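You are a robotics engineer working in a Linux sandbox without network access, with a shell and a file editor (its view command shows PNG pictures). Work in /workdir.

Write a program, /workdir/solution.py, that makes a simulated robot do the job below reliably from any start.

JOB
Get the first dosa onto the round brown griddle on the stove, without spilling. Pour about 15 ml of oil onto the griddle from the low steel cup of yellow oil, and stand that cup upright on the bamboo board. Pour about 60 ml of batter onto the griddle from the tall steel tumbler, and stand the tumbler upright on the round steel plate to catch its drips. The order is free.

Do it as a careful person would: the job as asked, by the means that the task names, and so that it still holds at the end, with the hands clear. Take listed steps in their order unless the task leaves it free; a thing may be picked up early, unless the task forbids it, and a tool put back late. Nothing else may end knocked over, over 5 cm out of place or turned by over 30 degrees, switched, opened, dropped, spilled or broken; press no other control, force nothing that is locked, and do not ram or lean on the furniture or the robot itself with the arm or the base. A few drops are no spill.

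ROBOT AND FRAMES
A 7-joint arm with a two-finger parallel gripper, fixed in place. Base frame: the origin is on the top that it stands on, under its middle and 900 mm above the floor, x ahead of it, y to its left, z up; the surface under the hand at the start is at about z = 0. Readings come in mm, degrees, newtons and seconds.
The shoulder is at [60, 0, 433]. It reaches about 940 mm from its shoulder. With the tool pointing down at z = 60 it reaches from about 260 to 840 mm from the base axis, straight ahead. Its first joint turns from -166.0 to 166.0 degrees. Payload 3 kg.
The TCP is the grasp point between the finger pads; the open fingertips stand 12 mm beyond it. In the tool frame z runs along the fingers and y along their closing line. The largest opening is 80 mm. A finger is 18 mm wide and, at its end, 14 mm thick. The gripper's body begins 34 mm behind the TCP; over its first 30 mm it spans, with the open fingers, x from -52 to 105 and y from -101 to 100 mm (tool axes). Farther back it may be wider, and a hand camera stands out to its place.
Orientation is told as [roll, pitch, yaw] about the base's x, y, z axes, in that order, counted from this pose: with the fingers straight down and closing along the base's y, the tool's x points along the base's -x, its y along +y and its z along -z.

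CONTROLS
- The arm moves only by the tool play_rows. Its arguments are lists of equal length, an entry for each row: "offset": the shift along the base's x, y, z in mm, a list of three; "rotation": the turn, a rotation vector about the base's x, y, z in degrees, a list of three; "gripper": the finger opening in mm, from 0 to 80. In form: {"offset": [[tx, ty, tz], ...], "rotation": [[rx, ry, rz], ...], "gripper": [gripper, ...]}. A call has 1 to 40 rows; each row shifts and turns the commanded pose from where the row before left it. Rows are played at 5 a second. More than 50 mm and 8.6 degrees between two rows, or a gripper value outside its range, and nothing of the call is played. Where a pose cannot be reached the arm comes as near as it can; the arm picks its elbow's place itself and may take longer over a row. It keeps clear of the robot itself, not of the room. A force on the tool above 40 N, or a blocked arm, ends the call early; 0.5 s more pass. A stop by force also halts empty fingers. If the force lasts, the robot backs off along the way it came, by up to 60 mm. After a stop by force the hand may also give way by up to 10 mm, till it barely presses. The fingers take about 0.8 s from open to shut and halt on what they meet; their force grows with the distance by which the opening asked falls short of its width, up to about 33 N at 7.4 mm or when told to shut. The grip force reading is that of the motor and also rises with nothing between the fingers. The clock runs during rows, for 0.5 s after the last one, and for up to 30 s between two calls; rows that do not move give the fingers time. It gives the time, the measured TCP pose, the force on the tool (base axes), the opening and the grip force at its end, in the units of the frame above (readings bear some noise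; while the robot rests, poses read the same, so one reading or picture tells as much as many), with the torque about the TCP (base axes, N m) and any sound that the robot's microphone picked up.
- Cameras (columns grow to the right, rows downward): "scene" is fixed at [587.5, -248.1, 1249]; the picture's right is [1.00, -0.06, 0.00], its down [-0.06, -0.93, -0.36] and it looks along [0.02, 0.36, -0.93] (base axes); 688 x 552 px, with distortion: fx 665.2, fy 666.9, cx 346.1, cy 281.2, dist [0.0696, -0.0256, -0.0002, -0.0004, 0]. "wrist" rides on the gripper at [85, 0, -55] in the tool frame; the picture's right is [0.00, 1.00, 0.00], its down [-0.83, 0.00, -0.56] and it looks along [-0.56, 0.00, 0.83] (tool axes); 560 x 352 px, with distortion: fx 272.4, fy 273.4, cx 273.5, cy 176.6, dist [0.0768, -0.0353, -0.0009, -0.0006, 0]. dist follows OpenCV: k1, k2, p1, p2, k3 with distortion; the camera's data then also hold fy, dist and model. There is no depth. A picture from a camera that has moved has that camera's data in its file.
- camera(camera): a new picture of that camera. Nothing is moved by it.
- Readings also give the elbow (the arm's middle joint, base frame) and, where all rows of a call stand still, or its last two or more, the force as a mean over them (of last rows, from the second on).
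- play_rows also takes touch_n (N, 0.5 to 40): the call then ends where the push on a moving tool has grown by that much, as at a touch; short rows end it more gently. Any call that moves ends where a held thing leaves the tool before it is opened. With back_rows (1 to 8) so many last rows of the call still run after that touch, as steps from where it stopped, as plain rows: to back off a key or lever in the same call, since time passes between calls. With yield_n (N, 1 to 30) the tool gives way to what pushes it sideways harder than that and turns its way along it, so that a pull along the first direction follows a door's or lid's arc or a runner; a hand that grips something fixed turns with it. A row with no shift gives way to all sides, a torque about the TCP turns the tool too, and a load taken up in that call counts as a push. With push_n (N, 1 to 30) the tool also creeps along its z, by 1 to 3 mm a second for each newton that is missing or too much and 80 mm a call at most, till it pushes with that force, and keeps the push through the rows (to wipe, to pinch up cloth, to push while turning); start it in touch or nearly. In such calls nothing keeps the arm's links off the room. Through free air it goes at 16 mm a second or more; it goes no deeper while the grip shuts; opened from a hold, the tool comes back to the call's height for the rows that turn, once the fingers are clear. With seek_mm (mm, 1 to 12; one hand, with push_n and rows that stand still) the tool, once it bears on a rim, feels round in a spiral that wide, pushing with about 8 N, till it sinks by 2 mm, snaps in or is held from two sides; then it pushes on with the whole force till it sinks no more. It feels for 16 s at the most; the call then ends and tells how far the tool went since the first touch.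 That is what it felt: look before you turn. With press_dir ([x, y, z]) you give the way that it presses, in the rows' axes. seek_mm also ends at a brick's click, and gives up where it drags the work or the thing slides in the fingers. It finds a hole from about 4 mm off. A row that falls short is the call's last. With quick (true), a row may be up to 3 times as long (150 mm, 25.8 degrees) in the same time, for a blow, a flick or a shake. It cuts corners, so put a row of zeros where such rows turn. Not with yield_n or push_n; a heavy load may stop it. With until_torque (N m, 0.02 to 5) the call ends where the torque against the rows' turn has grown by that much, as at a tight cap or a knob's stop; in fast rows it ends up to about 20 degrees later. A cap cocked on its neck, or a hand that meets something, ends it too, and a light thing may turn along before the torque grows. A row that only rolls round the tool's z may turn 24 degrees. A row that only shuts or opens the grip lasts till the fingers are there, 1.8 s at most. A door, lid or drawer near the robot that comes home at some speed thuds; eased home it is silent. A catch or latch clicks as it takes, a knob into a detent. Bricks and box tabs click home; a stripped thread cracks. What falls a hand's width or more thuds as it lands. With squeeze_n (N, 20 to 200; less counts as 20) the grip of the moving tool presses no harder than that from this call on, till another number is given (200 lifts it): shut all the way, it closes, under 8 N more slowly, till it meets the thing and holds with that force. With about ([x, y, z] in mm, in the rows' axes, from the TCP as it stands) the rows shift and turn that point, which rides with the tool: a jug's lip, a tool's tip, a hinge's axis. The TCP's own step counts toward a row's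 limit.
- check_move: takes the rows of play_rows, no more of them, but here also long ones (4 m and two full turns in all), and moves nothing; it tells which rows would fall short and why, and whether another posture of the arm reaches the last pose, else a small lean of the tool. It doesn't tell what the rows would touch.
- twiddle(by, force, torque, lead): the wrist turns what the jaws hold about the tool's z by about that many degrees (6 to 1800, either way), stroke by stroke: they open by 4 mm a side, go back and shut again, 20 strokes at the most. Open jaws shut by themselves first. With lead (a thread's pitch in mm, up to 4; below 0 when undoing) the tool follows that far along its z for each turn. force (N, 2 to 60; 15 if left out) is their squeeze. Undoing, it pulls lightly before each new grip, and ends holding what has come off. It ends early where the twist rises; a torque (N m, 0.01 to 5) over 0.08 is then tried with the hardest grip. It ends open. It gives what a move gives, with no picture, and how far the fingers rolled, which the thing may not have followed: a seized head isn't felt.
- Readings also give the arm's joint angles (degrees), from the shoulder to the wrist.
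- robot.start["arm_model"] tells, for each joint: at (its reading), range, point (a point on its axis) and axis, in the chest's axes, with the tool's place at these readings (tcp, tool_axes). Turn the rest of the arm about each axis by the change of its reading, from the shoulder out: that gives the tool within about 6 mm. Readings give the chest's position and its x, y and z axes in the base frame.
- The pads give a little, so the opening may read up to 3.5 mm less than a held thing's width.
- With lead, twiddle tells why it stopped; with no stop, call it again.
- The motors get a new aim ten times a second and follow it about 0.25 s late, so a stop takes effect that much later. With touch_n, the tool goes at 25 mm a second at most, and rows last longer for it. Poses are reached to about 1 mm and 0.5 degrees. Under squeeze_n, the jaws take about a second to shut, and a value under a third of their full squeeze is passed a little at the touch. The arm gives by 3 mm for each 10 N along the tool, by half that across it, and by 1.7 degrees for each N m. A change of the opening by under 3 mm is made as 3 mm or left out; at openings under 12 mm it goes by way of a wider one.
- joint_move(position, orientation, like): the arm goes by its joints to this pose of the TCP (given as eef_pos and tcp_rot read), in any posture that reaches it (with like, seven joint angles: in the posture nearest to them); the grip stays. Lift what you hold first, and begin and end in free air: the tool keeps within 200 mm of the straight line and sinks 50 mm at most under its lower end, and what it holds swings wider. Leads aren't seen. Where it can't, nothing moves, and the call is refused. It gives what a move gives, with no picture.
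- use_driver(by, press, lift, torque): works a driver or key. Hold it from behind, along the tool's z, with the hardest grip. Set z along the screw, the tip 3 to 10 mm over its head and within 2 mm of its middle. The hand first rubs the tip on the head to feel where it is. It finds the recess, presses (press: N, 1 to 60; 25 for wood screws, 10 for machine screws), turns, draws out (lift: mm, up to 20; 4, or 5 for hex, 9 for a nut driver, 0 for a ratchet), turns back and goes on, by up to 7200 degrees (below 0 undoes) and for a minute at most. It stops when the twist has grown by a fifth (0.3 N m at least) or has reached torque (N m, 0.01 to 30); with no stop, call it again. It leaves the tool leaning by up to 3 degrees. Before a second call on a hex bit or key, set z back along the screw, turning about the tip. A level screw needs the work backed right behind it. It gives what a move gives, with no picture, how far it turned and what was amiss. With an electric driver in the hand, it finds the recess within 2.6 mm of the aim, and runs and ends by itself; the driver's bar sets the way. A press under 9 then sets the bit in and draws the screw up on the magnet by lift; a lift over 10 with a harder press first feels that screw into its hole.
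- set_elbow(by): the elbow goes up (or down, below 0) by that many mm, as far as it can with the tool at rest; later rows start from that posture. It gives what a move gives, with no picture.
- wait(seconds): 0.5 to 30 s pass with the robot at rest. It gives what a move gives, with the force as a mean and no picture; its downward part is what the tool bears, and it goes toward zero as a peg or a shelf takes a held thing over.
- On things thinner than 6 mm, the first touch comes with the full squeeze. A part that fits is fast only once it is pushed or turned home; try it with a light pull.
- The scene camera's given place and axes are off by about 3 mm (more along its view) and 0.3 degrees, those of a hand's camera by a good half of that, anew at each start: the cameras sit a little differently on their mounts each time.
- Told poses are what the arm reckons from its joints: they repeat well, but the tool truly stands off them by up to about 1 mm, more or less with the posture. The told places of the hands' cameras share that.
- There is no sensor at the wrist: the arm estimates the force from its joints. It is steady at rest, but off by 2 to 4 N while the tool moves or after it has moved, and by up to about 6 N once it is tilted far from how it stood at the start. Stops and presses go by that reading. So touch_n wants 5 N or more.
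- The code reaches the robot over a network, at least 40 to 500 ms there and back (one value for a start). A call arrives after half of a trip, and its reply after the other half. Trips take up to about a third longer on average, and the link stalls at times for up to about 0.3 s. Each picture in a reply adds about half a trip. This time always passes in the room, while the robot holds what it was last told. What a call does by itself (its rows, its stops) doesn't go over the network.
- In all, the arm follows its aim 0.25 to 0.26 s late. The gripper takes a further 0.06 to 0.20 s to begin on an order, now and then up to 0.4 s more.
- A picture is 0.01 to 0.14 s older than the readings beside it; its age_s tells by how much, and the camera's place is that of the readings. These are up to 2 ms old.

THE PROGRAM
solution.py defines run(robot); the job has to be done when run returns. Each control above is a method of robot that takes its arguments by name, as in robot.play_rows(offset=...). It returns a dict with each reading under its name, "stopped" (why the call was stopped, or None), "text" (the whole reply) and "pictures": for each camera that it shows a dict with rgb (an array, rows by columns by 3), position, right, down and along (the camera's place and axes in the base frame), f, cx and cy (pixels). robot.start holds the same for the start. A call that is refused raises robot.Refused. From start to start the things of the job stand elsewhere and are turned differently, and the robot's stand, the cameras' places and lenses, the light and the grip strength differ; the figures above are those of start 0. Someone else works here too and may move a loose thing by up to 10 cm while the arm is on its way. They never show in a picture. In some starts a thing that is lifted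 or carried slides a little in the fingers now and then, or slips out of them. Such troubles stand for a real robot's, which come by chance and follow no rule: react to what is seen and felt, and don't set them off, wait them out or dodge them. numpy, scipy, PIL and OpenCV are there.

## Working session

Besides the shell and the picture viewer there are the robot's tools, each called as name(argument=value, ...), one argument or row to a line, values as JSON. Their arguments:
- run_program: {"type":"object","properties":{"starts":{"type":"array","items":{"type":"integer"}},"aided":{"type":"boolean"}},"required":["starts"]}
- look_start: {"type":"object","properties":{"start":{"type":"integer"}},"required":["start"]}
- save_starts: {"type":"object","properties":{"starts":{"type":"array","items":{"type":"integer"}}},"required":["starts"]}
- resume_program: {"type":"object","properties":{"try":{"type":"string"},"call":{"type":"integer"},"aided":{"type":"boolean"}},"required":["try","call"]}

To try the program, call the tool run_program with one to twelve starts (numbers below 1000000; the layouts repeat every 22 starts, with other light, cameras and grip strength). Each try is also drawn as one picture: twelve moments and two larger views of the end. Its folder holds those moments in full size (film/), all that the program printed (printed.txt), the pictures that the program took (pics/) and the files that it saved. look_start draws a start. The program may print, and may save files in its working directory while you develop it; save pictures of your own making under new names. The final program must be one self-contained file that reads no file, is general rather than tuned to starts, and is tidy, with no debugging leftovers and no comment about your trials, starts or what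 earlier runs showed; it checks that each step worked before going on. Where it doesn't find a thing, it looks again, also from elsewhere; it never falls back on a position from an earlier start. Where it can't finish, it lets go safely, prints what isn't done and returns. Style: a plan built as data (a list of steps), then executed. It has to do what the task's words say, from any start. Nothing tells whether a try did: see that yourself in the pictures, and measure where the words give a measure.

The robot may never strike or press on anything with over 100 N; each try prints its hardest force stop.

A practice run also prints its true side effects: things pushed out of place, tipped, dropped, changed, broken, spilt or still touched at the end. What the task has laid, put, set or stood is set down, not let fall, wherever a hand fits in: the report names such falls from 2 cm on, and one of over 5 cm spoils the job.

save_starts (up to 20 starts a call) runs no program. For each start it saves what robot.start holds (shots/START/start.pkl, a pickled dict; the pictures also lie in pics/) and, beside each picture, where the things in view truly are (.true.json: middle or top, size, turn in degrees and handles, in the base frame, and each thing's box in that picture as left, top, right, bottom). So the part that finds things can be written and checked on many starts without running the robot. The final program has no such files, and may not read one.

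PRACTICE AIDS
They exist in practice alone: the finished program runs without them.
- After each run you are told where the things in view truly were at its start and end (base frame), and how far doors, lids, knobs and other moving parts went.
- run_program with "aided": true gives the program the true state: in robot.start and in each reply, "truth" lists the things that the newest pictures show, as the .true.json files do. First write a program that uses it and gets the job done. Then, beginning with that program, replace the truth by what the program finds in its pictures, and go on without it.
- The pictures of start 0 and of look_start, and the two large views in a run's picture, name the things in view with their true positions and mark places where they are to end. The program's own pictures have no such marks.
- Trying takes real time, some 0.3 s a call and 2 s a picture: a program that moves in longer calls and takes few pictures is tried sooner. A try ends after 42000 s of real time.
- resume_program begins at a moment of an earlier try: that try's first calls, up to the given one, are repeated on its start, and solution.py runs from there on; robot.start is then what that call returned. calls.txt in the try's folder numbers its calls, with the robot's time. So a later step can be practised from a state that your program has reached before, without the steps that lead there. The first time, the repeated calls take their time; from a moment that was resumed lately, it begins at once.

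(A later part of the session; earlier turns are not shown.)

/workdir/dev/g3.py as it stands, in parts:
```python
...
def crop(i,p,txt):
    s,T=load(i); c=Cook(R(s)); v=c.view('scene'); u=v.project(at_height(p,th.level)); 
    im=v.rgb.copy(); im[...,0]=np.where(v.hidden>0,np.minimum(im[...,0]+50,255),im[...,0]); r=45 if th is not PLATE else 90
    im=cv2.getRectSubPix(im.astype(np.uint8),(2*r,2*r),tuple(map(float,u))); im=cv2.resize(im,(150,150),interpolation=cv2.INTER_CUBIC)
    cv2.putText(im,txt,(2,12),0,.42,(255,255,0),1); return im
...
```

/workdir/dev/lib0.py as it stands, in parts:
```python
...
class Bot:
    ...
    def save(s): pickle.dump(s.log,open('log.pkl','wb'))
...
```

```bash
cd /workdir; python - <<'E'
from PIL import Image, ImageDraw
import glob
ds=sorted(glob.glob('runs/037_*'))
W=Image.new('RGB',(4*500,3*400))
for i,d in enumerate(ds):
    im=Image.open(d+'/film.png').convert('RGB').crop((70,600,570,1000)); ImageDraw.Draw(im).text((5,5),d[-3:],fill=(255,0,0))
    W.paste(im,((i%4)*500,(i//4)*400))
W.save('viz/end037.png')
E
ls runs/037_start202 runs/037_start202/film; cut -c1-110 runs/037_start202/calls.txt | sed -n 1,130p | awk '{printf "%s | ", $0} END{print ""}' | cut -c1-6000
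```

```text
runs/037_start202:
calls.txt
film
film.png
pics
printed.txt
solution.py

runs/037_start202/film:
00_0s.png
01_13s.png
02_34s.png
03_56s.png
04_74s.png
05_90s.png
06_115s.png
07_138s.png
08_171s.png
09_219s.png
10_266s.png
11_309s.png
1 0.2 s camera | 2 7.3 s play_rows | 3 7.8 s camera | 4 10.9 s play_rows | 5 11.3 s camera | 6 13.2 s play_rows | 7 17.4 s play_rows | 8 19.2 s play_rows | 9 19.5 s camera | 10 20.1 s camera | 11 22.7 s play_rows | 12 23.0 s camera | 13 27.8 s play_rows | 14 28.2 s camera | 15 34.2 s play_rows | 16 34.6 s camera | 17 37.0 s play_rows | 18 39.3 s wait | 19 39.7 s camera | 20 45.5 s play_rows | 21 45.8 s camera | 22 50.6 s play_rows | 23 55.5 s wait | 24 55.8 s camera | 25 62.9 s play_rows | 26 65.3 s wait | 27 65.7 s camera | 28 68.3 s play_rows | 29 70.7 s wait | 30 71.0 s camera | 31 73.7 s play_rows | 32 79.0 s play_rows | 33 79.3 s camera | 34 84.6 s play_rows | 35 89.5 s wait | 36 89.8 s camera | 37 97.1 s play_rows | 38 99.4 s wait | 39 99.8 s camera | 40 102.4 s play_rows | 41 104.7 s wait | 42 105.0 s camera | 43 107.1 s play_rows | 44 107.5 s camera | 45 115.2 s play_rows | 46 115.5 s camera | 47 116.1 s camera | 48 120.3 s play_rows | 49 120.6 s camera | 50 121.2 s camera | 51 124.2 s play_rows | 52 126.7 s play_rows | 53 128.3 s play_rows | 54 130.9 s play_rows | 55 133.6 s play_rows | 56 133.9 s camera | 57 137.8 s play_rows | 58 138.1 s camera | 59 143.9 s play_rows | 60 149.1 s play_rows | 61 149.4 s camera | 62 153.0 s play_rows | 63 153.3 s camera | 64 155.2 s play_rows | 65 159.2 s play_rows | 66 161.4 s play_rows | 67 161.8 s camera | 68 162.4 s camera | 69 165.1 s play_rows | 70 165.4 s camera | 71 171.3 s play_rows | 72 171.6 s camera | 73 178.0 s play_rows | 74 178.3 s camera | 75 182.0 s play_rows | 76 184.3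 s wait | 77 184.7 s camera | 78 188.9 s play_rows | 79 189.2 s camera | 80 194.5 s play_rows | 81 199.3 s wait | 82 199.7 s camera | 83 205.1 s play_rows | 84 207.4 s wait | 85 207.8 s camera | 86 210.5 s play_rows | 87 212.8 s wait | 88 213.2 s camera | 89 215.9 s play_rows | 90 219.1 s play_rows | 91 219.5 s camera | 92 224.5 s play_rows | 93 229.3 s wait | 94 229.6 s camera | 95 235.3 s play_rows | 96 237.6 s wait | 97 238.0 s camera | 98 240.9 s play_rows | 99 243.2 s wait | 100 243.5 s camera | 101 246.2 s play_rows | 102 249.7 s play_rows | 103 250.0 s camera | 104 255.3 s play_rows | 105 260.2 s wait | 106 260.6 s camera | 107 266.4 s play_rows | 108 268.7 s wait | 109 269.0 s camera | 110 271.9 s play_rows | 111 274.3 s wait | 112 274.7 s camera | 113 277.9 s play_rows | 114 278.2 s camera | 115 284.3 s play_rows | 116 284.6 s camera | 117 285.2 s camera | 118 290.2 s play_rows | 119 290.6 s camera | 120 291.1 s camera | 121 294.3 s play_rows | 122 296.9 s play_rows | 123 298.4 s play_rows | 124 301.0 s play_rows | 125 303.7 s play_rows | 126 304.0 s camera | 127 308.6 s play_rows | 128 308.9 s camera | 
```

View /workdir/viz/end037.png

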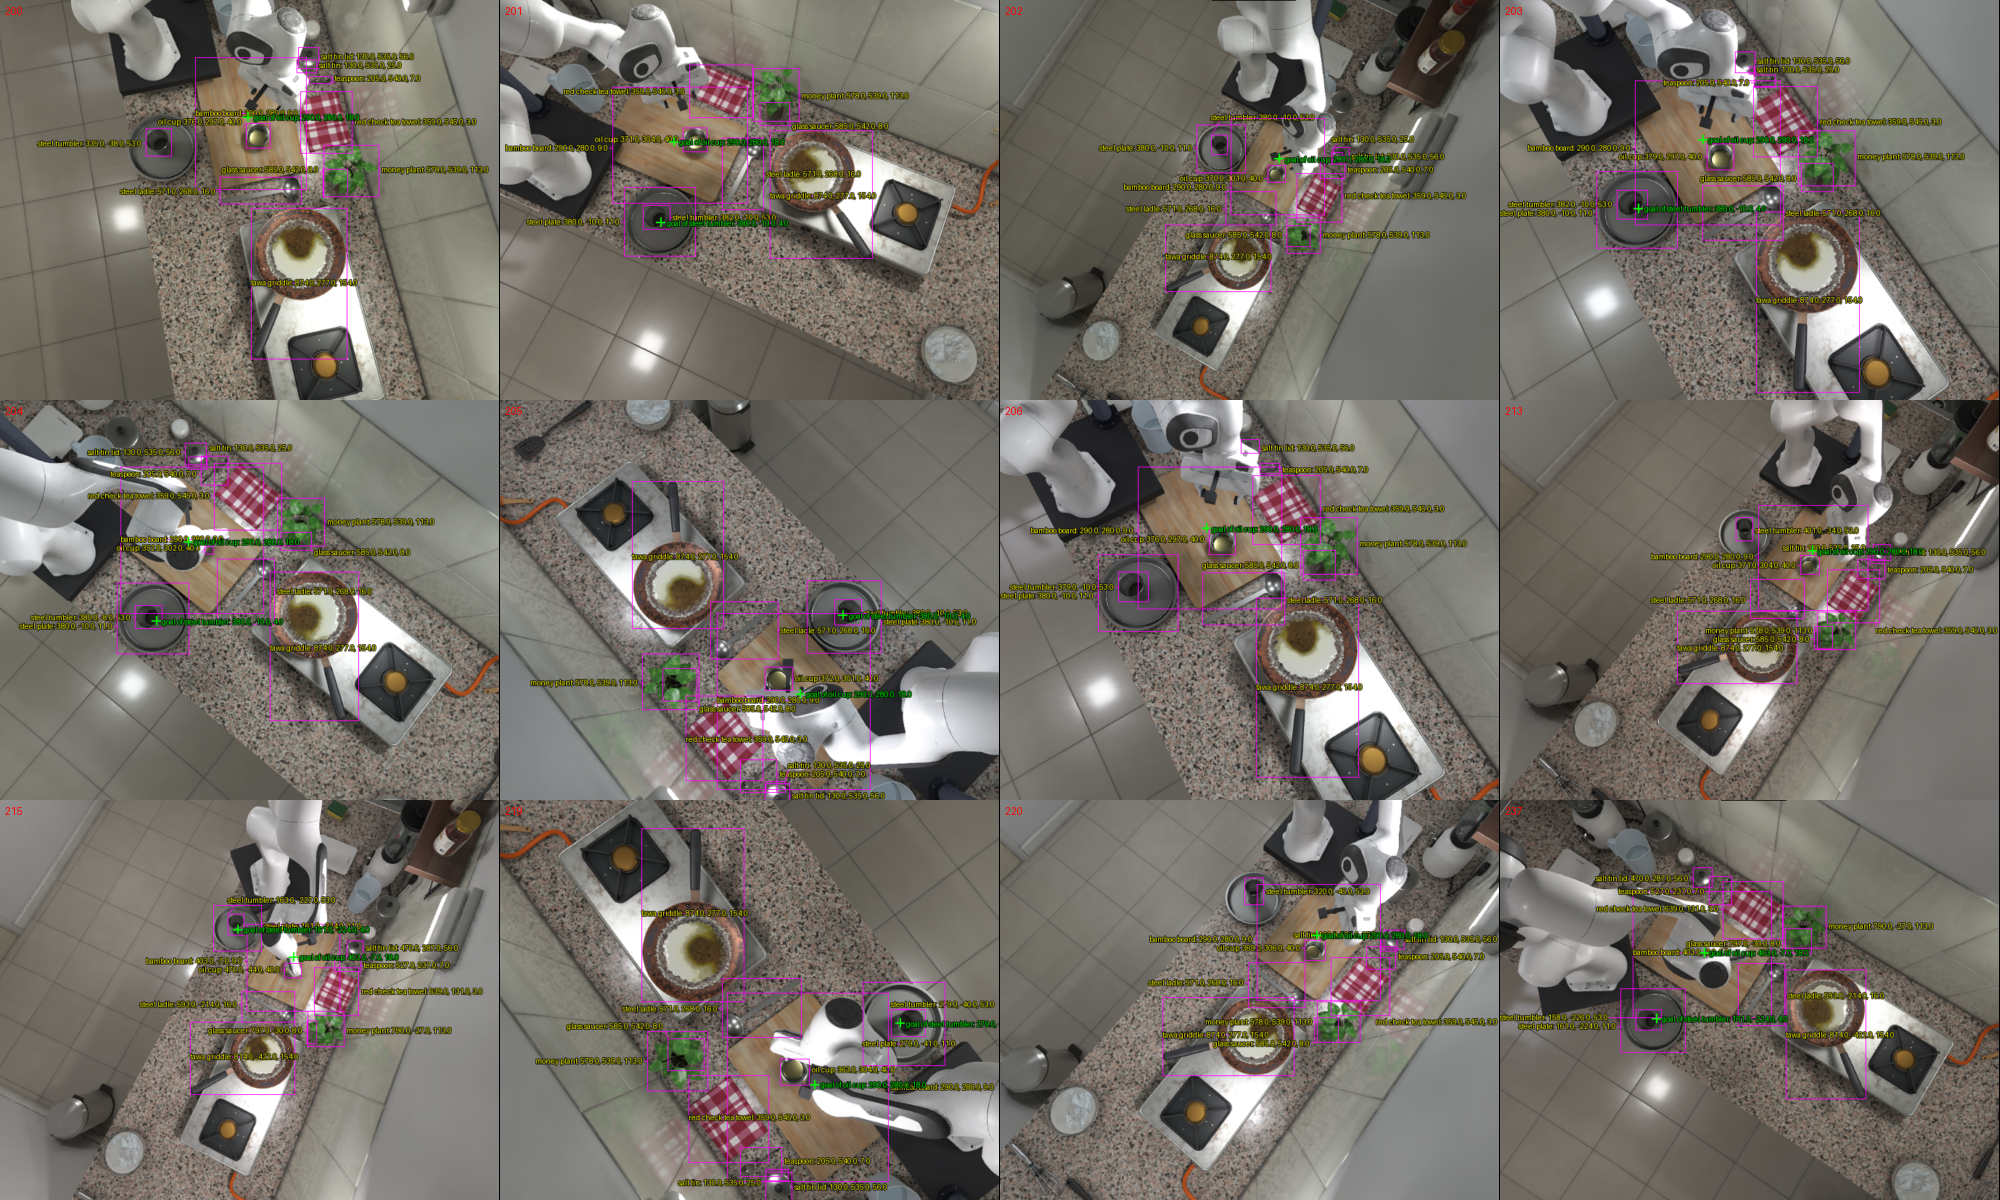

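run_program(
  starts=[127,207,208,209,210,211,212,214,216,217,218,221],
)

```text
start 127: the program ran to its end; ended at 261 s after 120 calls; force stops 0; side effects: none; picture: runs/038_start127/film.png
truly, at the start (base frame, mm): oil cup middle [647.0, -561.0, 22.0], turned 175.0 degrees; tawa griddle middle [814.0, -422.0, 154.0], turned -83.0 degrees; bamboo board top [403.0, -7.0, 18.0], turned -45.0 degrees; steel tumbler middle [342.0, -371.0, 49.0], turned -7.0 degrees; steel plate top [161.0, -224.0, 4.0], turned 49.0 degrees; steel ladle middle [593.0, -214.0, 16.0], turned 43.0 degrees
truly, at the end (base frame, mm): oil cup middle [455.0, -21.0, 40.0], turned -106.0 degrees; tawa griddle middle [814.0, -422.0, 154.0], turned -83.0 degrees; bamboo board top [403.0, -7.0, 18.0], turned -45.0 degrees; steel tumbler middle [163.0, -225.0, 53.0], turned -94.0 degrees; steel plate top [161.0, -224.0, 4.0], turned 49.0 degrees; bamboo board middle [403.0, -7.0, 9.0], turned -45.0 degrees; steel ladle middle [593.0, -214.0, 16.0], turned 43.0 degrees; red check tea towel middle [639.0, 131.0, 3.0], its own corners [[657.0, 5.0, 1.0], [662.0, 10.0, 3.0], [656.0, 14.0, 4.0], [653.0, 13.0, 7.0]], 26% lying open; salt tin lid middle [470.0, 287.0, 56.0], turned -45.0 degrees; money plant middle [790.0, -27.0, 113.0], turned -45.0 degrees; teaspoon middle [527.0, 237.0, 7.0], turned 40.0 degrees; steel plate middle [161.0, -224.0, 11.0], turned 49.0 degrees; salt tin middle [470.0, 287.0, 25.0], turned -45.0 degrees
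truly, parts that move: left stove knob turns from 0 (shut) to 165 (open) degrees: 0 at the start, 0 to 0 on the way, 0 at the end; dial turns from 0 (shut) to 355 (open) degrees: 0 at the start, 0 to 0 on the way, 0 at the end
About 61 ml poured from the steel tumbler.
About 15 ml poured from the oil cup.
Done.

start 207: the program ran to its end; ended at 270 s after 115 calls; force stops 0; side effects: none; picture: runs/038_start207/film.png
truly, at the start (base frame, mm): oil cup middle [776.0, -26.0, 22.0], turned 170.0 degrees; tawa griddle middle [874.0, 277.0, 154.0], turned -38.0 degrees; bamboo board top [290.0, 280.0, 18.0], turned 0.0 degrees; steel tumbler middle [642.0, -19.0, 49.0], turned 147.0 degrees; steel plate top [380.0, -10.0, 4.0], turned 0.0 degrees
truly, at the end (base frame, mm): oil cup middle [360.0, 296.0, 40.0], turned -147.0 degrees; tawa griddle middle [874.0, 277.0, 154.0], turned -38.0 degrees; bamboo board top [290.0, 280.0, 18.0], turned 0.0 degrees; steel tumbler middle [381.0, -11.0, 53.0], turned 82.0 degrees; steel plate top [380.0, -10.0, 4.0], turned 0.0 degrees; bamboo board middle [290.0, 280.0, 9.0], turned 0.0 degrees; red check tea towel middle [359.0, 545.0, 3.0], its own corners [[461.0, 469.0, 1.0], [462.0, 475.0, 3.0], [454.0, 473.0, 4.0], [452.0, 471.0, 7.0]], 26% lying open; steel ladle middle [571.0, 268.0, 16.0], turned 88.0 degrees; salt tin lid middle [130.0, 535.0, 56.0], turned 0.0 degrees; teaspoon middle [205.0, 540.0, 7.0], turned 85.0 degrees; salt tin middle [130.0, 535.0, 25.0], turned 0.0 degrees; money plant middle [578.0, 539.0, 113.0], turned 0.0 degrees; glass saucer middle [585.0, 542.0, 8.0], turned 0.0 degrees; steel plate middle [380.0, -10.0, 11.0], turned 0.0 degrees
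truly, parts that move: left stove knob turns from 0 (shut) to 165 (open) degrees: 0 at the start, 0 to 0 on the way, 0 at the end; right stove knob turns from 0 (shut) to 165 (open) degrees: 0 at the start, 0 to 0 on the way, 0 at the end; dial turns from 0 (shut) to 355 (open) degrees: 0 at the start, 0 to 0 on the way, 0 at the end
About 62 ml poured from the steel tumbler.
About 15 ml poured from the oil cup.
Done.

start 208: the program ran to its end; ended at 268 s after 117 calls; force stops 0; side effects: none; picture: runs/038_start208/film.png
truly, at the start (base frame, mm): oil cup middle [802.0, 67.0, 22.0], turned 148.0 degrees; tawa griddle middle [874.0, 277.0, 154.0], turned -38.0 degrees; bamboo board top [290.0, 280.0, 18.0], turned 0.0 degrees; steel tumbler middle [583.0, 18.0, 49.0], turned -106.0 degrees; steel plate top [386.0, -47.0, 4.0], turned 90.0 degrees; steel ladle middle [571.0, 268.0, 16.0], turned 88.0 degrees; bamboo board middle [290.0, 280.0, 9.0], turned 0.0 degrees; pan support middle [800.0, 335.0, 109.0], turned 0.0 degrees
truly, at the end (base frame, mm): oil cup middle [364.0, 306.0, 40.0], turned -176.0 degrees; tawa griddle middle [874.0, 277.0, 154.0], turned -38.0 degrees; bamboo board top [290.0, 280.0, 18.0], turned 0.0 degrees; steel tumbler middle [388.0, -46.0, 53.0], turned 177.0 degrees; steel plate top [386.0, -47.0, 4.0], turned 90.0 degrees; bamboo board middle [290.0, 280.0, 9.0], turned 0.0 degrees; steel ladle middle [571.0, 268.0, 16.0], turned 88.0 degrees; red check tea towel middle [359.0, 545.0, 3.0], its own corners [[461.0, 469.0, 1.0], [462.0, 475.0, 3.0], [454.0, 473.0, 4.0], [452.0, 471.0, 7.0]], 26% lying open; money plant middle [578.0, 539.0, 113.0], turned 0.0 degrees; steel plate middle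 [386.0, -47.0, 11.0], turned 90.0 degrees; salt tin lid middle [130.0, 535.0, 56.0], turned 0.0 degrees; glass saucer middle [585.0, 542.0, 8.0], turned 0.0 degrees; teaspoon middle [205.0, 540.0, 7.0], turned 85.0 degrees; salt tin middle [130.0, 535.0, 25.0], turned 0.0 degrees
truly, parts that move: left stove knob turns from 0 (shut) to 165 (open) degrees: 0 at the start, 0 to 0 on the way, 0 at the end; right stove knob turns from 0 (shut) to 165 (open) degrees: 0 at the start, 0 to 0 on the way, 0 at the end; dial turns from 0 (shut) to 355 (open) degrees: 0 at the start, 0 to 0 on the way, 0 at the end
About 62 ml poured from the steel tumbler.
About 17 ml poured from the oil cup.
Done.

start 209: the program ran to its end; ended at 246 s after 115 calls; force stops 0; side effects: none; picture: runs/038_start209/film.png
truly, at the start (base frame, mm): oil cup middle [820.0, 5.0, 22.0], turned -7.0 degrees; tawa griddle middle [874.0, 277.0, 154.0], turned -38.0 degrees; bamboo board top [290.0, 280.0, 18.0], turned 0.0 degrees; steel tumbler middle [642.0, -117.0, 49.0], turned -74.0 degrees; steel plate top [380.0, -10.0, 4.0], turned 0.0 degrees; steel plate middle [380.0, -10.0, 11.0], turned 0.0 degrees
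truly, at the end (base frame, mm): oil cup middle [369.0, 303.0, 40.0], turned 17.0 degrees; tawa griddle middle [874.0, 277.0, 154.0], turned -38.0 degrees; bamboo board top [290.0, 280.0, 18.0], turned 0.0 degrees; steel tumbler middle [383.0, -12.0, 53.0], turned -141.0 degrees; bamboo board middle [290.0, 280.0, 9.0], turned 0.0 degrees; red check tea towel middle [359.0, 545.0, 3.0], its own corners [[461.0, 469.0, 1.0], [462.0, 475.0, 3.0], [454.0, 473.0, 4.0], [452.0, 471.0, 7.0]], 26% lying open; steel ladle middle [571.0, 268.0, 16.0], turned 88.0 degrees; salt tin lid middle [130.0, 535.0, 56.0], turned 0.0 degrees; teaspoon middle [205.0, 540.0, 7.0], turned 85.0 degrees; money plant middle [578.0, 539.0, 113.0], turned 0.0 degrees; salt tin middle [130.0, 535.0, 25.0], turned 0.0 degrees; glass saucer middle [585.0, 542.0, 8.0], turned 0.0 degrees; steel plate middle [380.0, -10.0, 11.0], turned 0.0 degrees
truly, parts that move: left stove knob turns from 0 (shut) to 165 (open) degrees: 0 at the start, 0 to 0 on the way, 0 at the end; top right drawer unit drawer slides from 0 (shut) to 475 (open) mm: 0 at the start, 0 to 0 on the way, 0 at the end; second right drawer unit drawer slides from 0 (shut) to 475 (open) mm: 0 at the start, 0 to 0 on the way, 0 at the end; right stove knob turns from 0 (shut) to 165 (open) degrees: 0 at the start, 0 to 0 on the way, 0 at the end; dial turns from 0 (shut) to 355 (open) degrees: 0 at the start, 0 to 0 on the way, 0 at the end
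About 60 ml poured from the steel tumbler.
About 16 ml poured from the oil cup.
Done.

start 210: the program ran to its end; ended at 245 s after 117 calls; force stops 0; side effects: none; picture: runs/038_start210/film.png
truly, at the start (base frame, mm): oil cup middle [818.0, 75.0, 22.0], turned -29.0 degrees; tawa griddle middle [874.0, 277.0, 154.0], turned -38.0 degrees; bamboo board top [290.0, 280.0, 18.0], turned 0.0 degrees; steel tumbler middle [673.0, 98.0, 49.0], turned -92.0 degrees; steel plate top [380.0, -10.0, 4.0], turned 0.0 degrees; steel plate middle [380.0, -10.0, 11.0], turned 0.0 degrees
truly, at the end (base frame, mm): oil cup middle [360.0, 305.0, 40.0], turned 28.0 degrees; tawa griddle middle [874.0, 277.0, 154.0], turned -38.0 degrees; bamboo board top [290.0, 280.0, 18.0], turned 0.0 degrees; steel tumbler middle [379.0, -10.0, 53.0], turned -18.0 degrees; steel plate top [380.0, -10.0, 4.0], turned 0.0 degrees; bamboo board middle [290.0, 280.0, 9.0], turned 0.0 degrees; steel ladle middle [571.0, 268.0, 16.0], turned 88.0 degrees; red check tea towel middle [359.0, 545.0, 3.0], its own corners [[461.0, 469.0, 1.0], [462.0, 475.0, 3.0], [454.0, 473.0, 4.0], [452.0, 471.0, 7.0]], 26% lying open; steel plate middle [380.0, -10.0, 11.0], turned 0.0 degrees; money plant middle [578.0, 539.0, 113.0], turned 0.0 degrees; salt tin lid middle [130.0, 535.0, 56.0], turned 0.0 degrees; teaspoon middle [205.0, 540.0, 7.0], turned 85.0 degrees; glass saucer middle [585.0, 542.0, 8.0], turned 0.0 degrees; salt tin middle [130.0, 535.0, 25.0], turned 0.0 degrees
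truly, parts that move: left stove knob turns from 0 (shut) to 165 (open) degrees: 0 at the start, 0 to 0 on the way, 0 at the end; right stove knob turns from 0 (shut) to 165 (open) degrees: 0 at the start, 0 to 0 on the way, 0 at the end; dial turns from 0 (shut) to 355 (open) degrees: 0 at the start, 0 to 0 on the way, 0 at the end
About 62 ml poured from the steel tumbler.
About 16 ml poured from the oil cup.
Done.

start 211: the program ran to its end; ended at 243 s after 115 calls; force stops 0; side effects: none; picture: runs/038_start211/film.png
truly, at the start (base frame, mm): oil cup middle [842.0, 51.0, 22.0], turned 12.0 degrees; tawa griddle middle [874.0, 277.0, 154.0], turned -38.0 degrees; bamboo board top [290.0, 280.0, 18.0], turned 0.0 degrees; steel tumbler middle [674.0, -114.0, 49.0], turned 108.0 degrees; steel plate top [372.0, -61.0, 4.0], turned 90.0 degrees
truly, at the end (base frame, mm): oil cup middle [367.0, 299.0, 40.0], turned 79.0 degrees; tawa griddle middle [874.0, 277.0, 154.0], turned -38.0 degrees; bamboo board top [290.0, 280.0, 18.0], turned 0.0 degrees; steel tumbler middle [374.0, -62.0, 53.0], turned 41.0 degrees; bamboo board middle [290.0, 280.0, 9.0], turned 0.0 degrees; steel ladle middle [571.0, 268.0, 16.0], turned 88.0 degrees; red check tea towel middle [359.0, 545.0, 3.0], its own corners [[461.0, 469.0, 1.0], [462.0, 475.0, 3.0], [454.0, 473.0, 4.0], [452.0, 471.0, 7.0]], 26% lying open; money plant middle [578.0, 539.0, 113.0], turned 0.0 degrees; glass saucer middle [585.0, 542.0, 8.0], turned 0.0 degrees; salt tin lid middle [130.0, 535.0, 56.0], turned 0.0 degrees; steel plate middle [372.0, -61.0, 11.0], turned 90.0 degrees; teaspoon middle [205.0, 540.0, 7.0], turned 85.0 degrees
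truly, parts that move: left stove knob turns from 0 (shut) to 165 (open) degrees: 0 at the start, 0 to 0 on the way, 0 at the end; top right drawer unit drawer slides from 0 (shut) to 475 (open) mm: 0 at the start, 0 to 0 on the way, 0 at the end; second right drawer unit drawer slides from 0 (shut) to 475 (open) mm: 0 at the start, 0 to 0 on the way, 0 at the end; right stove knob turns from 0 (shut) to 165 (open) degrees: 0 at the start, 0 to 0 on the way, 0 at the end; dial turns from 0 (shut) to 355 (open) degrees: 0 at the start, 0 to 0 on the way, 0 at the end
About 63 ml poured from the steel tumbler.
About 15 ml poured from the oil cup.
Done.

start 212: the program ran to its end; ended at 272 s after 116 calls; force stops 0; side effects: none; picture: runs/038_start212/film.png
truly, at the start (base frame, mm): oil cup middle [786.0, 33.0, 22.0], turned 113.0 degrees; tawa griddle middle [874.0, 277.0, 154.0], turned -38.0 degrees; bamboo board top [290.0, 280.0, 18.0], turned 0.0 degrees; steel tumbler middle [718.0, -100.0, 49.0], turned 68.0 degrees; steel plate top [380.0, -10.0, 4.0], turned 0.0 degrees; bamboo board middle [290.0, 280.0, 9.0], turned 0.0 degrees; steel ladle middle [571.0, 268.0, 16.0], turned 88.0 degrees
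truly, at the end (base frame, mm): oil cup middle [375.0, 300.0, 40.0], turned 61.0 degrees; tawa griddle middle [874.0, 277.0, 154.0], turned -38.0 degrees; bamboo board top [290.0, 280.0, 18.0], turned 0.0 degrees; steel tumbler middle [381.0, -9.0, 53.0], turned 1.0 degrees; bamboo board middle [290.0, 280.0, 9.0], turned 0.0 degrees; steel ladle middle [571.0, 268.0, 16.0], turned 88.0 degrees; red check tea towel middle [359.0, 545.0, 3.0], its own corners [[461.0, 469.0, 1.0], [462.0, 475.0, 3.0], [454.0, 473.0, 4.0], [452.0, 471.0, 7.0]], 26% lying open; salt tin lid middle [130.0, 535.0, 56.0], turned 0.0 degrees; money plant middle [578.0, 539.0, 113.0], turned 0.0 degrees; teaspoon middle [205.0, 540.0, 7.0], turned 85.0 degrees; salt tin middle [130.0, 535.0, 25.0], turned 0.0 degrees; glass saucer middle [585.0, 542.0, 8.0], turned 0.0 degrees; steel plate middle [380.0, -10.0, 11.0], turned 0.0 degrees
truly, parts that move: left stove knob turns from 0 (shut) to 165 (open) degrees: 0 at the start, 0 to 0 on the way, 0 at the end; top right drawer unit drawer slides from 0 (shut) to 475 (open) mm: 0 at the start, 0 to 0 on the way, 0 at the end; right stove knob turns from 0 (shut) to 165 (open) degrees: 0 at the start, 0 to 0 on the way, 0 at the end
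About 63 ml poured from the steel tumbler.
About 15 ml poured from the oil cup.
Done.

start 214: the program ran to its end; ended at 288 s after 116 calls; force stops 0; side effects: none; picture: runs/038_start214/film.png
truly, at the start (base frame, mm): oil cup middle [801.0, 2.0, 22.0], turned -22.0 degrees; tawa griddle middle [874.0, 277.0, 154.0], turned -38.0 degrees; bamboo board top [290.0, 280.0, 18.0], turned 0.0 degrees; steel tumbler middle [605.0, 47.0, 49.0], turned -125.0 degrees; steel plate top [313.0, -48.0, 4.0], turned -95.0 degrees
truly, at the end (base frame, mm): oil cup middle [377.0, 296.0, 40.0], turned 11.0 degrees; tawa griddle middle [874.0, 277.0, 154.0], turned -38.0 degrees; bamboo board top [290.0, 280.0, 18.0], turned 0.0 degrees; steel tumbler middle [314.0, -48.0, 53.0], turned 153.0 degrees; bamboo board middle [290.0, 280.0, 9.0], turned 0.0 degrees; steel ladle middle [571.0, 268.0, 16.0], turned 88.0 degrees; red check tea towel middle [359.0, 545.0, 3.0], its own corners [[461.0, 469.0, 1.0], [462.0, 475.0, 3.0], [454.0, 473.0, 4.0], [452.0, 471.0, 7.0]], 26% lying open; salt tin lid middle [130.0, 535.0, 56.0], turned 0.0 degrees; money plant middle [578.0, 539.0, 113.0], turned 0.0 degrees; teaspoon middle [205.0, 540.0, 7.0], turned 85.0 degrees; salt tin middle [130.0, 535.0, 25.0], turned 0.0 degrees; glass saucer middle [585.0, 542.0, 8.0], turned 0.0 degrees
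truly, parts that move: left stove knob turns from 0 (shut) to 165 (open) degrees: 0 at the start, 0 to 0 on the way, 0 at the end; right stove knob turns from 0 (shut) to 165 (open) degrees: 0 at the start, 0 to 0 on the way, 0 at the end; dial turns from 0 (shut) to 355 (open) degrees: 0 at the start, 0 to 0 on the way, 0 at the end
About 60 ml poured from the steel tumbler.
About 14 ml poured from the oil cup.
Done.

start 216: the program ran to its end; ended at 281 s after 115 calls; force stops 0; side effects: none; picture: runs/038_start216/film.png
truly, at the start (base frame, mm): oil cup middle [883.0, -3.0, 22.0], turned -156.0 degrees; tawa griddle middle [874.0, 277.0, 154.0], turned -38.0 degrees; bamboo board top [290.0, 280.0, 18.0], turned 0.0 degrees; steel tumbler middle [630.0, -7.0, 49.0], turned -156.0 degrees; steel plate top [380.0, -10.0, 4.0], turned 0.0 degrees
truly, at the end (base frame, mm): oil cup middle [380.0, 295.0, 40.0], turned 172.0 degrees; tawa griddle middle [874.0, 277.0, 154.0], turned -38.0 degrees; bamboo board top [290.0, 280.0, 18.0], turned 0.0 degrees; steel tumbler middle [379.0, -12.0, 53.0], turned 135.0 degrees; steel plate top [380.0, -10.0, 4.0], turned 0.0 degrees; bamboo board middle [290.0, 280.0, 9.0], turned 0.0 degrees; steel ladle middle [571.0, 268.0, 16.0], turned 88.0 degrees; red check tea towel middle [359.0, 545.0, 3.0], its own corners [[461.0, 469.0, 1.0], [462.0, 475.0, 3.0], [454.0, 473.0, 4.0], [452.0, 471.0, 7.0]], 26% lying open; salt tin lid middle [130.0, 535.0, 56.0], turned 0.0 degrees; money plant middle [578.0, 539.0, 113.0], turned 0.0 degrees; teaspoon middle [205.0, 540.0, 7.0], turned 85.0 degrees; salt tin middle [130.0, 535.0, 25.0], turned 0.0 degrees; glass saucer middle [585.0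, 542.0, 8.0], turned 0.0 degrees; steel plate middle [380.0, -10.0, 11.0], turned 0.0 degrees
truly, parts that move: left stove knob turns from 0 (shut) to 165 (open) degrees: 0 at the start, 0 to 0 on the way, 0 at the end; right stove knob turns from 0 (shut) to 165 (open) degrees: 0 at the start, 0 to 0 on the way, 0 at the end
About 61 ml poured from the steel tumbler.
About 17 ml poured from the oil cup.
Done.

start 217: the program ran to its end; ended at 276 s after 121 calls; force stops 0; side effects: none; picture: runs/038_start217/film.png
truly, at the start (base frame, mm): oil cup middle [780.0, 50.0, 22.0], turned -159.0 degrees; tawa griddle middle [874.0, 277.0, 154.0], turned -38.0 degrees; steel tumbler middle [604.0, 8.0, 49.0], turned 141.0 degrees; steel plate top [380.0, -10.0, 4.0], turned 0.0 degrees; steel plate middle [380.0, -10.0, 11.0], turned 0.0 degrees; steel ladle middle [571.0, 268.0, 16.0], turned 88.0 degrees
truly, at the end (base frame, mm): oil cup middle [372.0, 303.0, 40.0], turned -132.0 degrees; tawa griddle middle [874.0, 277.0, 154.0], turned -38.0 degrees; bamboo board top [290.0, 280.0, 18.0], turned 0.0 degrees; steel tumbler middle [380.0, -10.0, 53.0], turned 65.0 degrees; steel plate top [380.0, -10.0, 4.0], turned 0.0 degrees; bamboo board middle [290.0, 280.0, 9.0], turned 0.0 degrees; steel ladle middle [571.0, 268.0, 16.0], turned 88.0 degrees; red check tea towel middle [359.0, 545.0, 3.0], its own corners [[461.0, 469.0, 1.0], [462.0, 475.0, 3.0], [454.0, 473.0, 4.0], [452.0, 471.0, 7.0]], 26% lying open; money plant middle [578.0, 539.0, 113.0], turned 0.0 degrees; steel plate middle [380.0, -10.0, 11.0], turned 0.0 degrees; glass saucer middle [585.0, 542.0, 8.0], turned 0.0 degrees; teaspoon middle [205.0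, 540.0, 7.0], turned 85.0 degrees; pan support middle [800.0, 335.0, 109.0], turned 0.0 degrees
truly, parts that move: left stove knob turns from 0 (shut) to 165 (open) degrees: 0 at the start, 0 to 0 on the way, 0 at the end; top right drawer unit drawer slides from 0 (shut) to 475 (open) mm: 0 at the start, 0 to 0 on the way, 0 at the end; right stove knob turns from 0 (shut) to 165 (open) degrees: 0 at the start, 0 to 0 on the way, 0 at the end; dial turns from 0 (shut) to 355 (open) degrees: 0 at the start, 0 to 0 on the way, 0 at the end
About 61 ml poured from the steel tumbler.
About 14 ml poured from the oil cup.
Done.

start 218: the program ran to its end; ended at 278 s after 116 calls; force stops 0; side effects: none; picture: runs/038_start218/film.png
truly, at the start (base frame, mm): oil cup middle [839.0, -67.0, 22.0], turned -119.0 degrees; tawa griddle middle [874.0, 277.0, 154.0], turned -38.0 degrees; bamboo board top [290.0, 280.0, 18.0], turned 0.0 degrees; steel tumbler middle [628.0, -17.0, 49.0], turned 33.0 degrees; steel plate top [385.0, -59.0, 4.0], turned -177.0 degrees; steel plate middle [385.0, -59.0, 11.0], turned -177.0 degrees; steel ladle middle [571.0, 268.0, 16.0], turned 88.0 degrees
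truly, at the end (base frame, mm): oil cup middle [373.0, 296.0, 40.0], turned -136.0 degrees; tawa griddle middle [874.0, 277.0, 154.0], turned -38.0 degrees; bamboo board top [290.0, 280.0, 18.0], turned 0.0 degrees; steel tumbler middle [385.0, -61.0, 53.0], turned -44.0 degrees; bamboo board middle [290.0, 280.0, 9.0], turned 0.0 degrees; steel ladle middle [571.0, 268.0, 16.0], turned 88.0 degrees; red check tea towel middle [359.0, 545.0, 3.0], its own corners [[461.0, 469.0, 1.0], [462.0, 475.0, 3.0], [454.0, 473.0, 4.0], [452.0, 471.0, 7.0]], 26% lying open; salt tin lid middle [130.0, 535.0, 56.0], turned 0.0 degrees; money plant middle [578.0, 539.0, 113.0], turned 0.0 degrees; teaspoon middle [205.0, 540.0, 7.0], turned 85.0 degrees; salt tin middle [130.0, 535.0, 25.0], turned 0.0 degrees; glass saucer middle [585.0, 542.0, 8.0], turned 0.0 degrees
truly, parts that move: left stove knob turns from 0 (shut) to 165 (open) degrees: 0 at the start, 0 to 0 on the way, 0 at the end; top right drawer unit drawer slides from 0 (shut) to 475 (open) mm: 0 at the start, 0 to 0 on the way, 0 at the end; right stove knob turns from 0 (shut) to 165 (open) degrees: 0 at the start, 0 to 0 on the way, 0 at the end; dial turns from 0 (shut) to 355 (open) degrees: 0 at the start, 0 to 0 on the way, 0 at the end
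About 62 ml poured from the steel tumbler.
About 15 ml poured from the oil cup.
Done.

start 221: the program ran to its end; ended at 285 s after 116 calls; force stops 0; side effects: none; picture: runs/038_start221/film.png
truly, at the start (base frame, mm): oil cup middle [852.0, -69.0, 22.0], turned -39.0 degrees; tawa griddle middle [874.0, 277.0, 154.0], turned -38.0 degrees; bamboo board top [290.0, 280.0, 18.0], turned 0.0 degrees; steel tumbler middle [584.0, -33.0, 49.0], turned -47.0 degrees; steel plate top [380.0, -10.0, 4.0], turned 0.0 degrees
truly, at the end (base frame, mm): oil cup middle [367.0, 308.0, 40.0], turned -56.0 degrees; tawa griddle middle [874.0, 277.0, 154.0], turned -38.0 degrees; bamboo board top [290.0, 280.0, 18.0], turned 0.0 degrees; steel tumbler middle [381.0, -9.0, 53.0], turned -115.0 degrees; bamboo board middle [290.0, 280.0, 9.0], turned 0.0 degrees; red check tea towel middle [359.0, 545.0, 3.0], its own corners [[461.0, 469.0, 1.0], [462.0, 475.0, 3.0], [454.0, 473.0, 4.0], [452.0, 471.0, 7.0]], 26% lying open; steel ladle middle [571.0, 268.0, 16.0], turned 88.0 degrees; salt tin lid middle [130.0, 535.0, 56.0], turned 0.0 degrees; teaspoon middle [205.0, 540.0, 7.0], turned 85.0 degrees; money plant middle [578.0, 539.0, 113.0], turned 0.0 degrees; salt tin middle [130.0, 535.0, 25.0], turned 0.0 degrees; glass saucer middle [585.0, 542.0, 8.0], turned 0.0 degrees; steel plate middle [380.0, -10.0, 11.0], turned 0.0 degrees
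truly, parts that move: left stove knob turns from 0 (shut) to 165 (open) degrees: 0 at the start, 0 to 0 on the way, 0 at the end; right stove knob turns from 0 (shut) to 165 (open) degrees: 0 at the start, 0 to 0 on the way, 0 at the end; dial turns from 0 (shut) to 355 (open) degrees: 0 at the start, 0 to 0 on the way, 0 at the end
About 61 ml poured from the steel tumbler.
About 16 ml poured from the oil cup.
Done.
```

```bash
cd /workdir; cmp solution.py dev/final_v2.py && echo same; cmp solution.py runs/038_start221/solution.py && echo same_as_run; grep -l Trouble runs/03[78]_*/printed.txt; python - <<'E'
from PIL import Image, ImageDraw
import glob
ds=sorted(glob.glob('runs/038_*'))
W=Image.new('RGB',(4*500,3*400))
for i,d in enumerate(ds):
    f=sorted(glob.glob(d+'/film/*.png'))[-1]
    im=Image.open(f).convert('RGB').resize((500,400)); ImageDraw.Draw(im).text((5,5),d[-3:],fill=(255,0,0))
    W.paste(im,((i%4)*500,(i//4)*400))
W.save('viz/end038.png')
E
grep -n "#" solution.py | cut -c1-150
```

```text
same
same_as_run
23:# ---------------------------------------------------------------- geometry
67:# ---------------------------------------------------------------- pictures
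207:# ---------------------------------------------------------------- vessels
209:HEAD = 2.0      # how high a liquid stands over the lip as its flow dies down
210:PITCH = 0.2     # height of a row in an unrolled wall
218:    edges: tuple        # circles that show at the mouth: (radius, depth under the rim)
219:    foot: float         # radius at the bottom
220:    bore: tuple         # inside profile from the floor up: (height, radius)
221:    width: float        # the fingers' gap when they hold it
222:    depth: float        # how far under the rim they hold it
223:    dips: tuple         # steepness of the fingers, the preferred one first
224:    steepest: float     # the most that it is ever tipped
225:    line: object        # rates where its liquid meets the unrolled wall
226:    trust: float        # the weight of a level that is read, against what the tilt lets expect
227:    cling: float = 0.0  # ml by which what runs out falls short of what the level tells
436:# ---------------------------------------------------------------- arm
442:# Points on the hand's body, its side box and its camera, in the tool frame.
512:        self.low[3] = max(self.low[3], 34.0)    # below this the elbow is stretched out
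564:        self.eye_shift = np.zeros(3)    # how far the wrist camera sits off its told place, in tool axes
654:        forearm = points[5] + 85 * axes[5]      # it runs along one side of the wrist
687:# ---------------------------------------------------------------- the job
693:    score: object       # rates each point of a top view
694:    level: float        # the height at which it shows
695:    needed: float       # the least score that counts
698:    floor: float = 0.0  # the height of a vessel's foot on it
699:    slack: float = 0.0  # how far from its best place a vessel may stand
700:    stay: float = 0.05  # by how much a place has to score better for each 100 mm from the one expected
710:TRAVEL = 285.0          # height of the grasp point on the way
711:REACH = (275.0, 882.0)  # how near to the base and how far from it the grasp point goes on the way
712:OPEN = 80.0             # the widest opening
713:BACK = 33.0             # how far behind a vessel's middle the fingers pass its rim
714:POURING_WRIST = -80.0   # angle of the last joint from which the hand can tip far
715:DRAIN = 4.0             # seconds for which a tilt is held
734:    rim: Rim                # in the tool frame, as last seen
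735:    taken: Rim              # the same, when it was taken
736:    origin: np.ndarray      # where its foot stood
737:    heading: float = None   # the way in which it is being tipped
771:    full: float = 0.0       # ml before it was first tipped
772:    tilt: float = 0.0       # the most that it has been tipped
773:    readings: list = field(default_factory=list)    # ml, as read since it was last tipped
796:        self.places = {}        # where each thing was last seen
797:        self.decoys = []        # (thing, place): it seemed to be there, but a look from near did not show it
802:    # -- looking
886:    # -- moving
935:    # -- taking and leaving
1036:    # -- steps
1126:# ---------------------------------------------------------------- the plan
```

View /workdir/viz/end038.png

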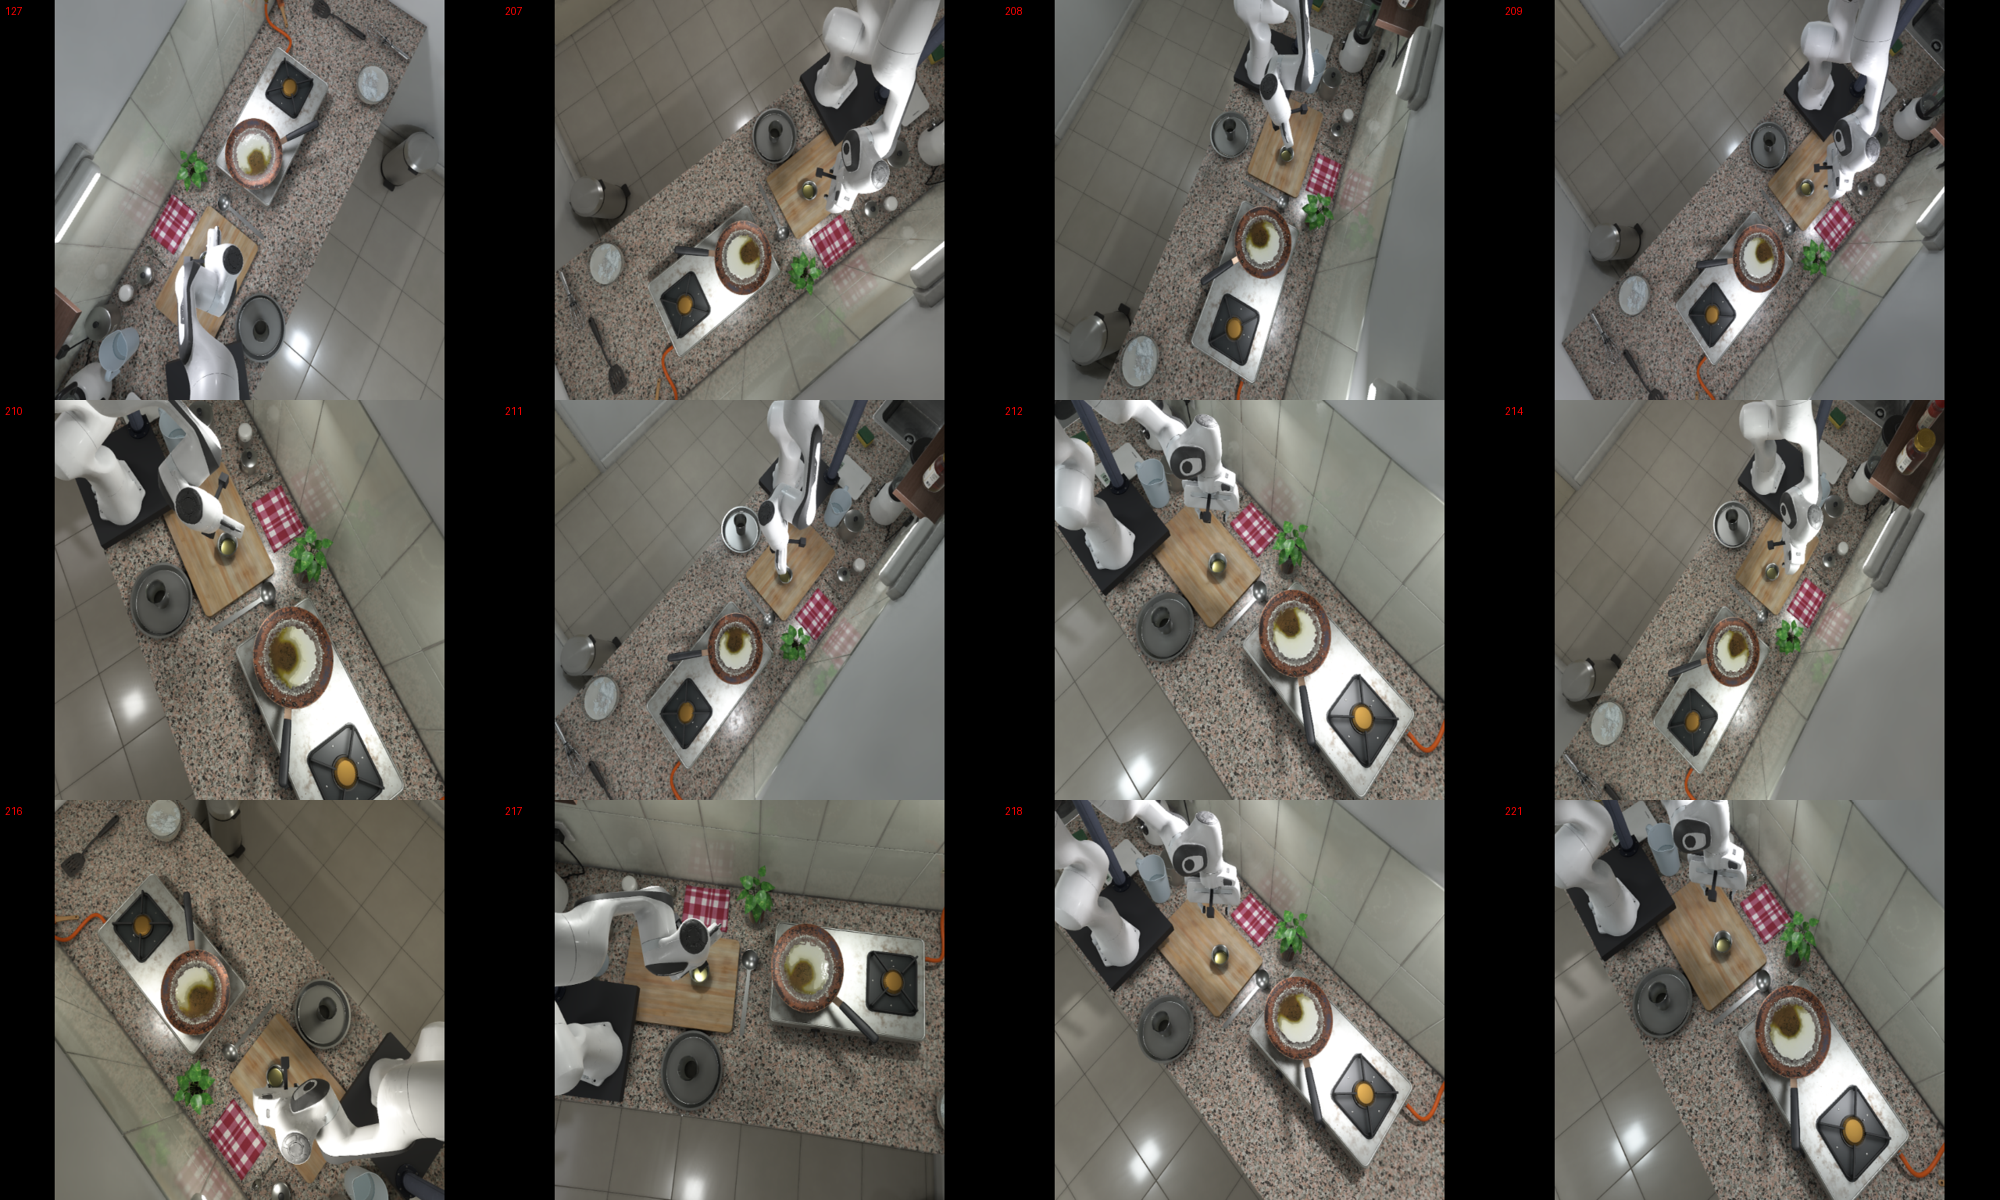

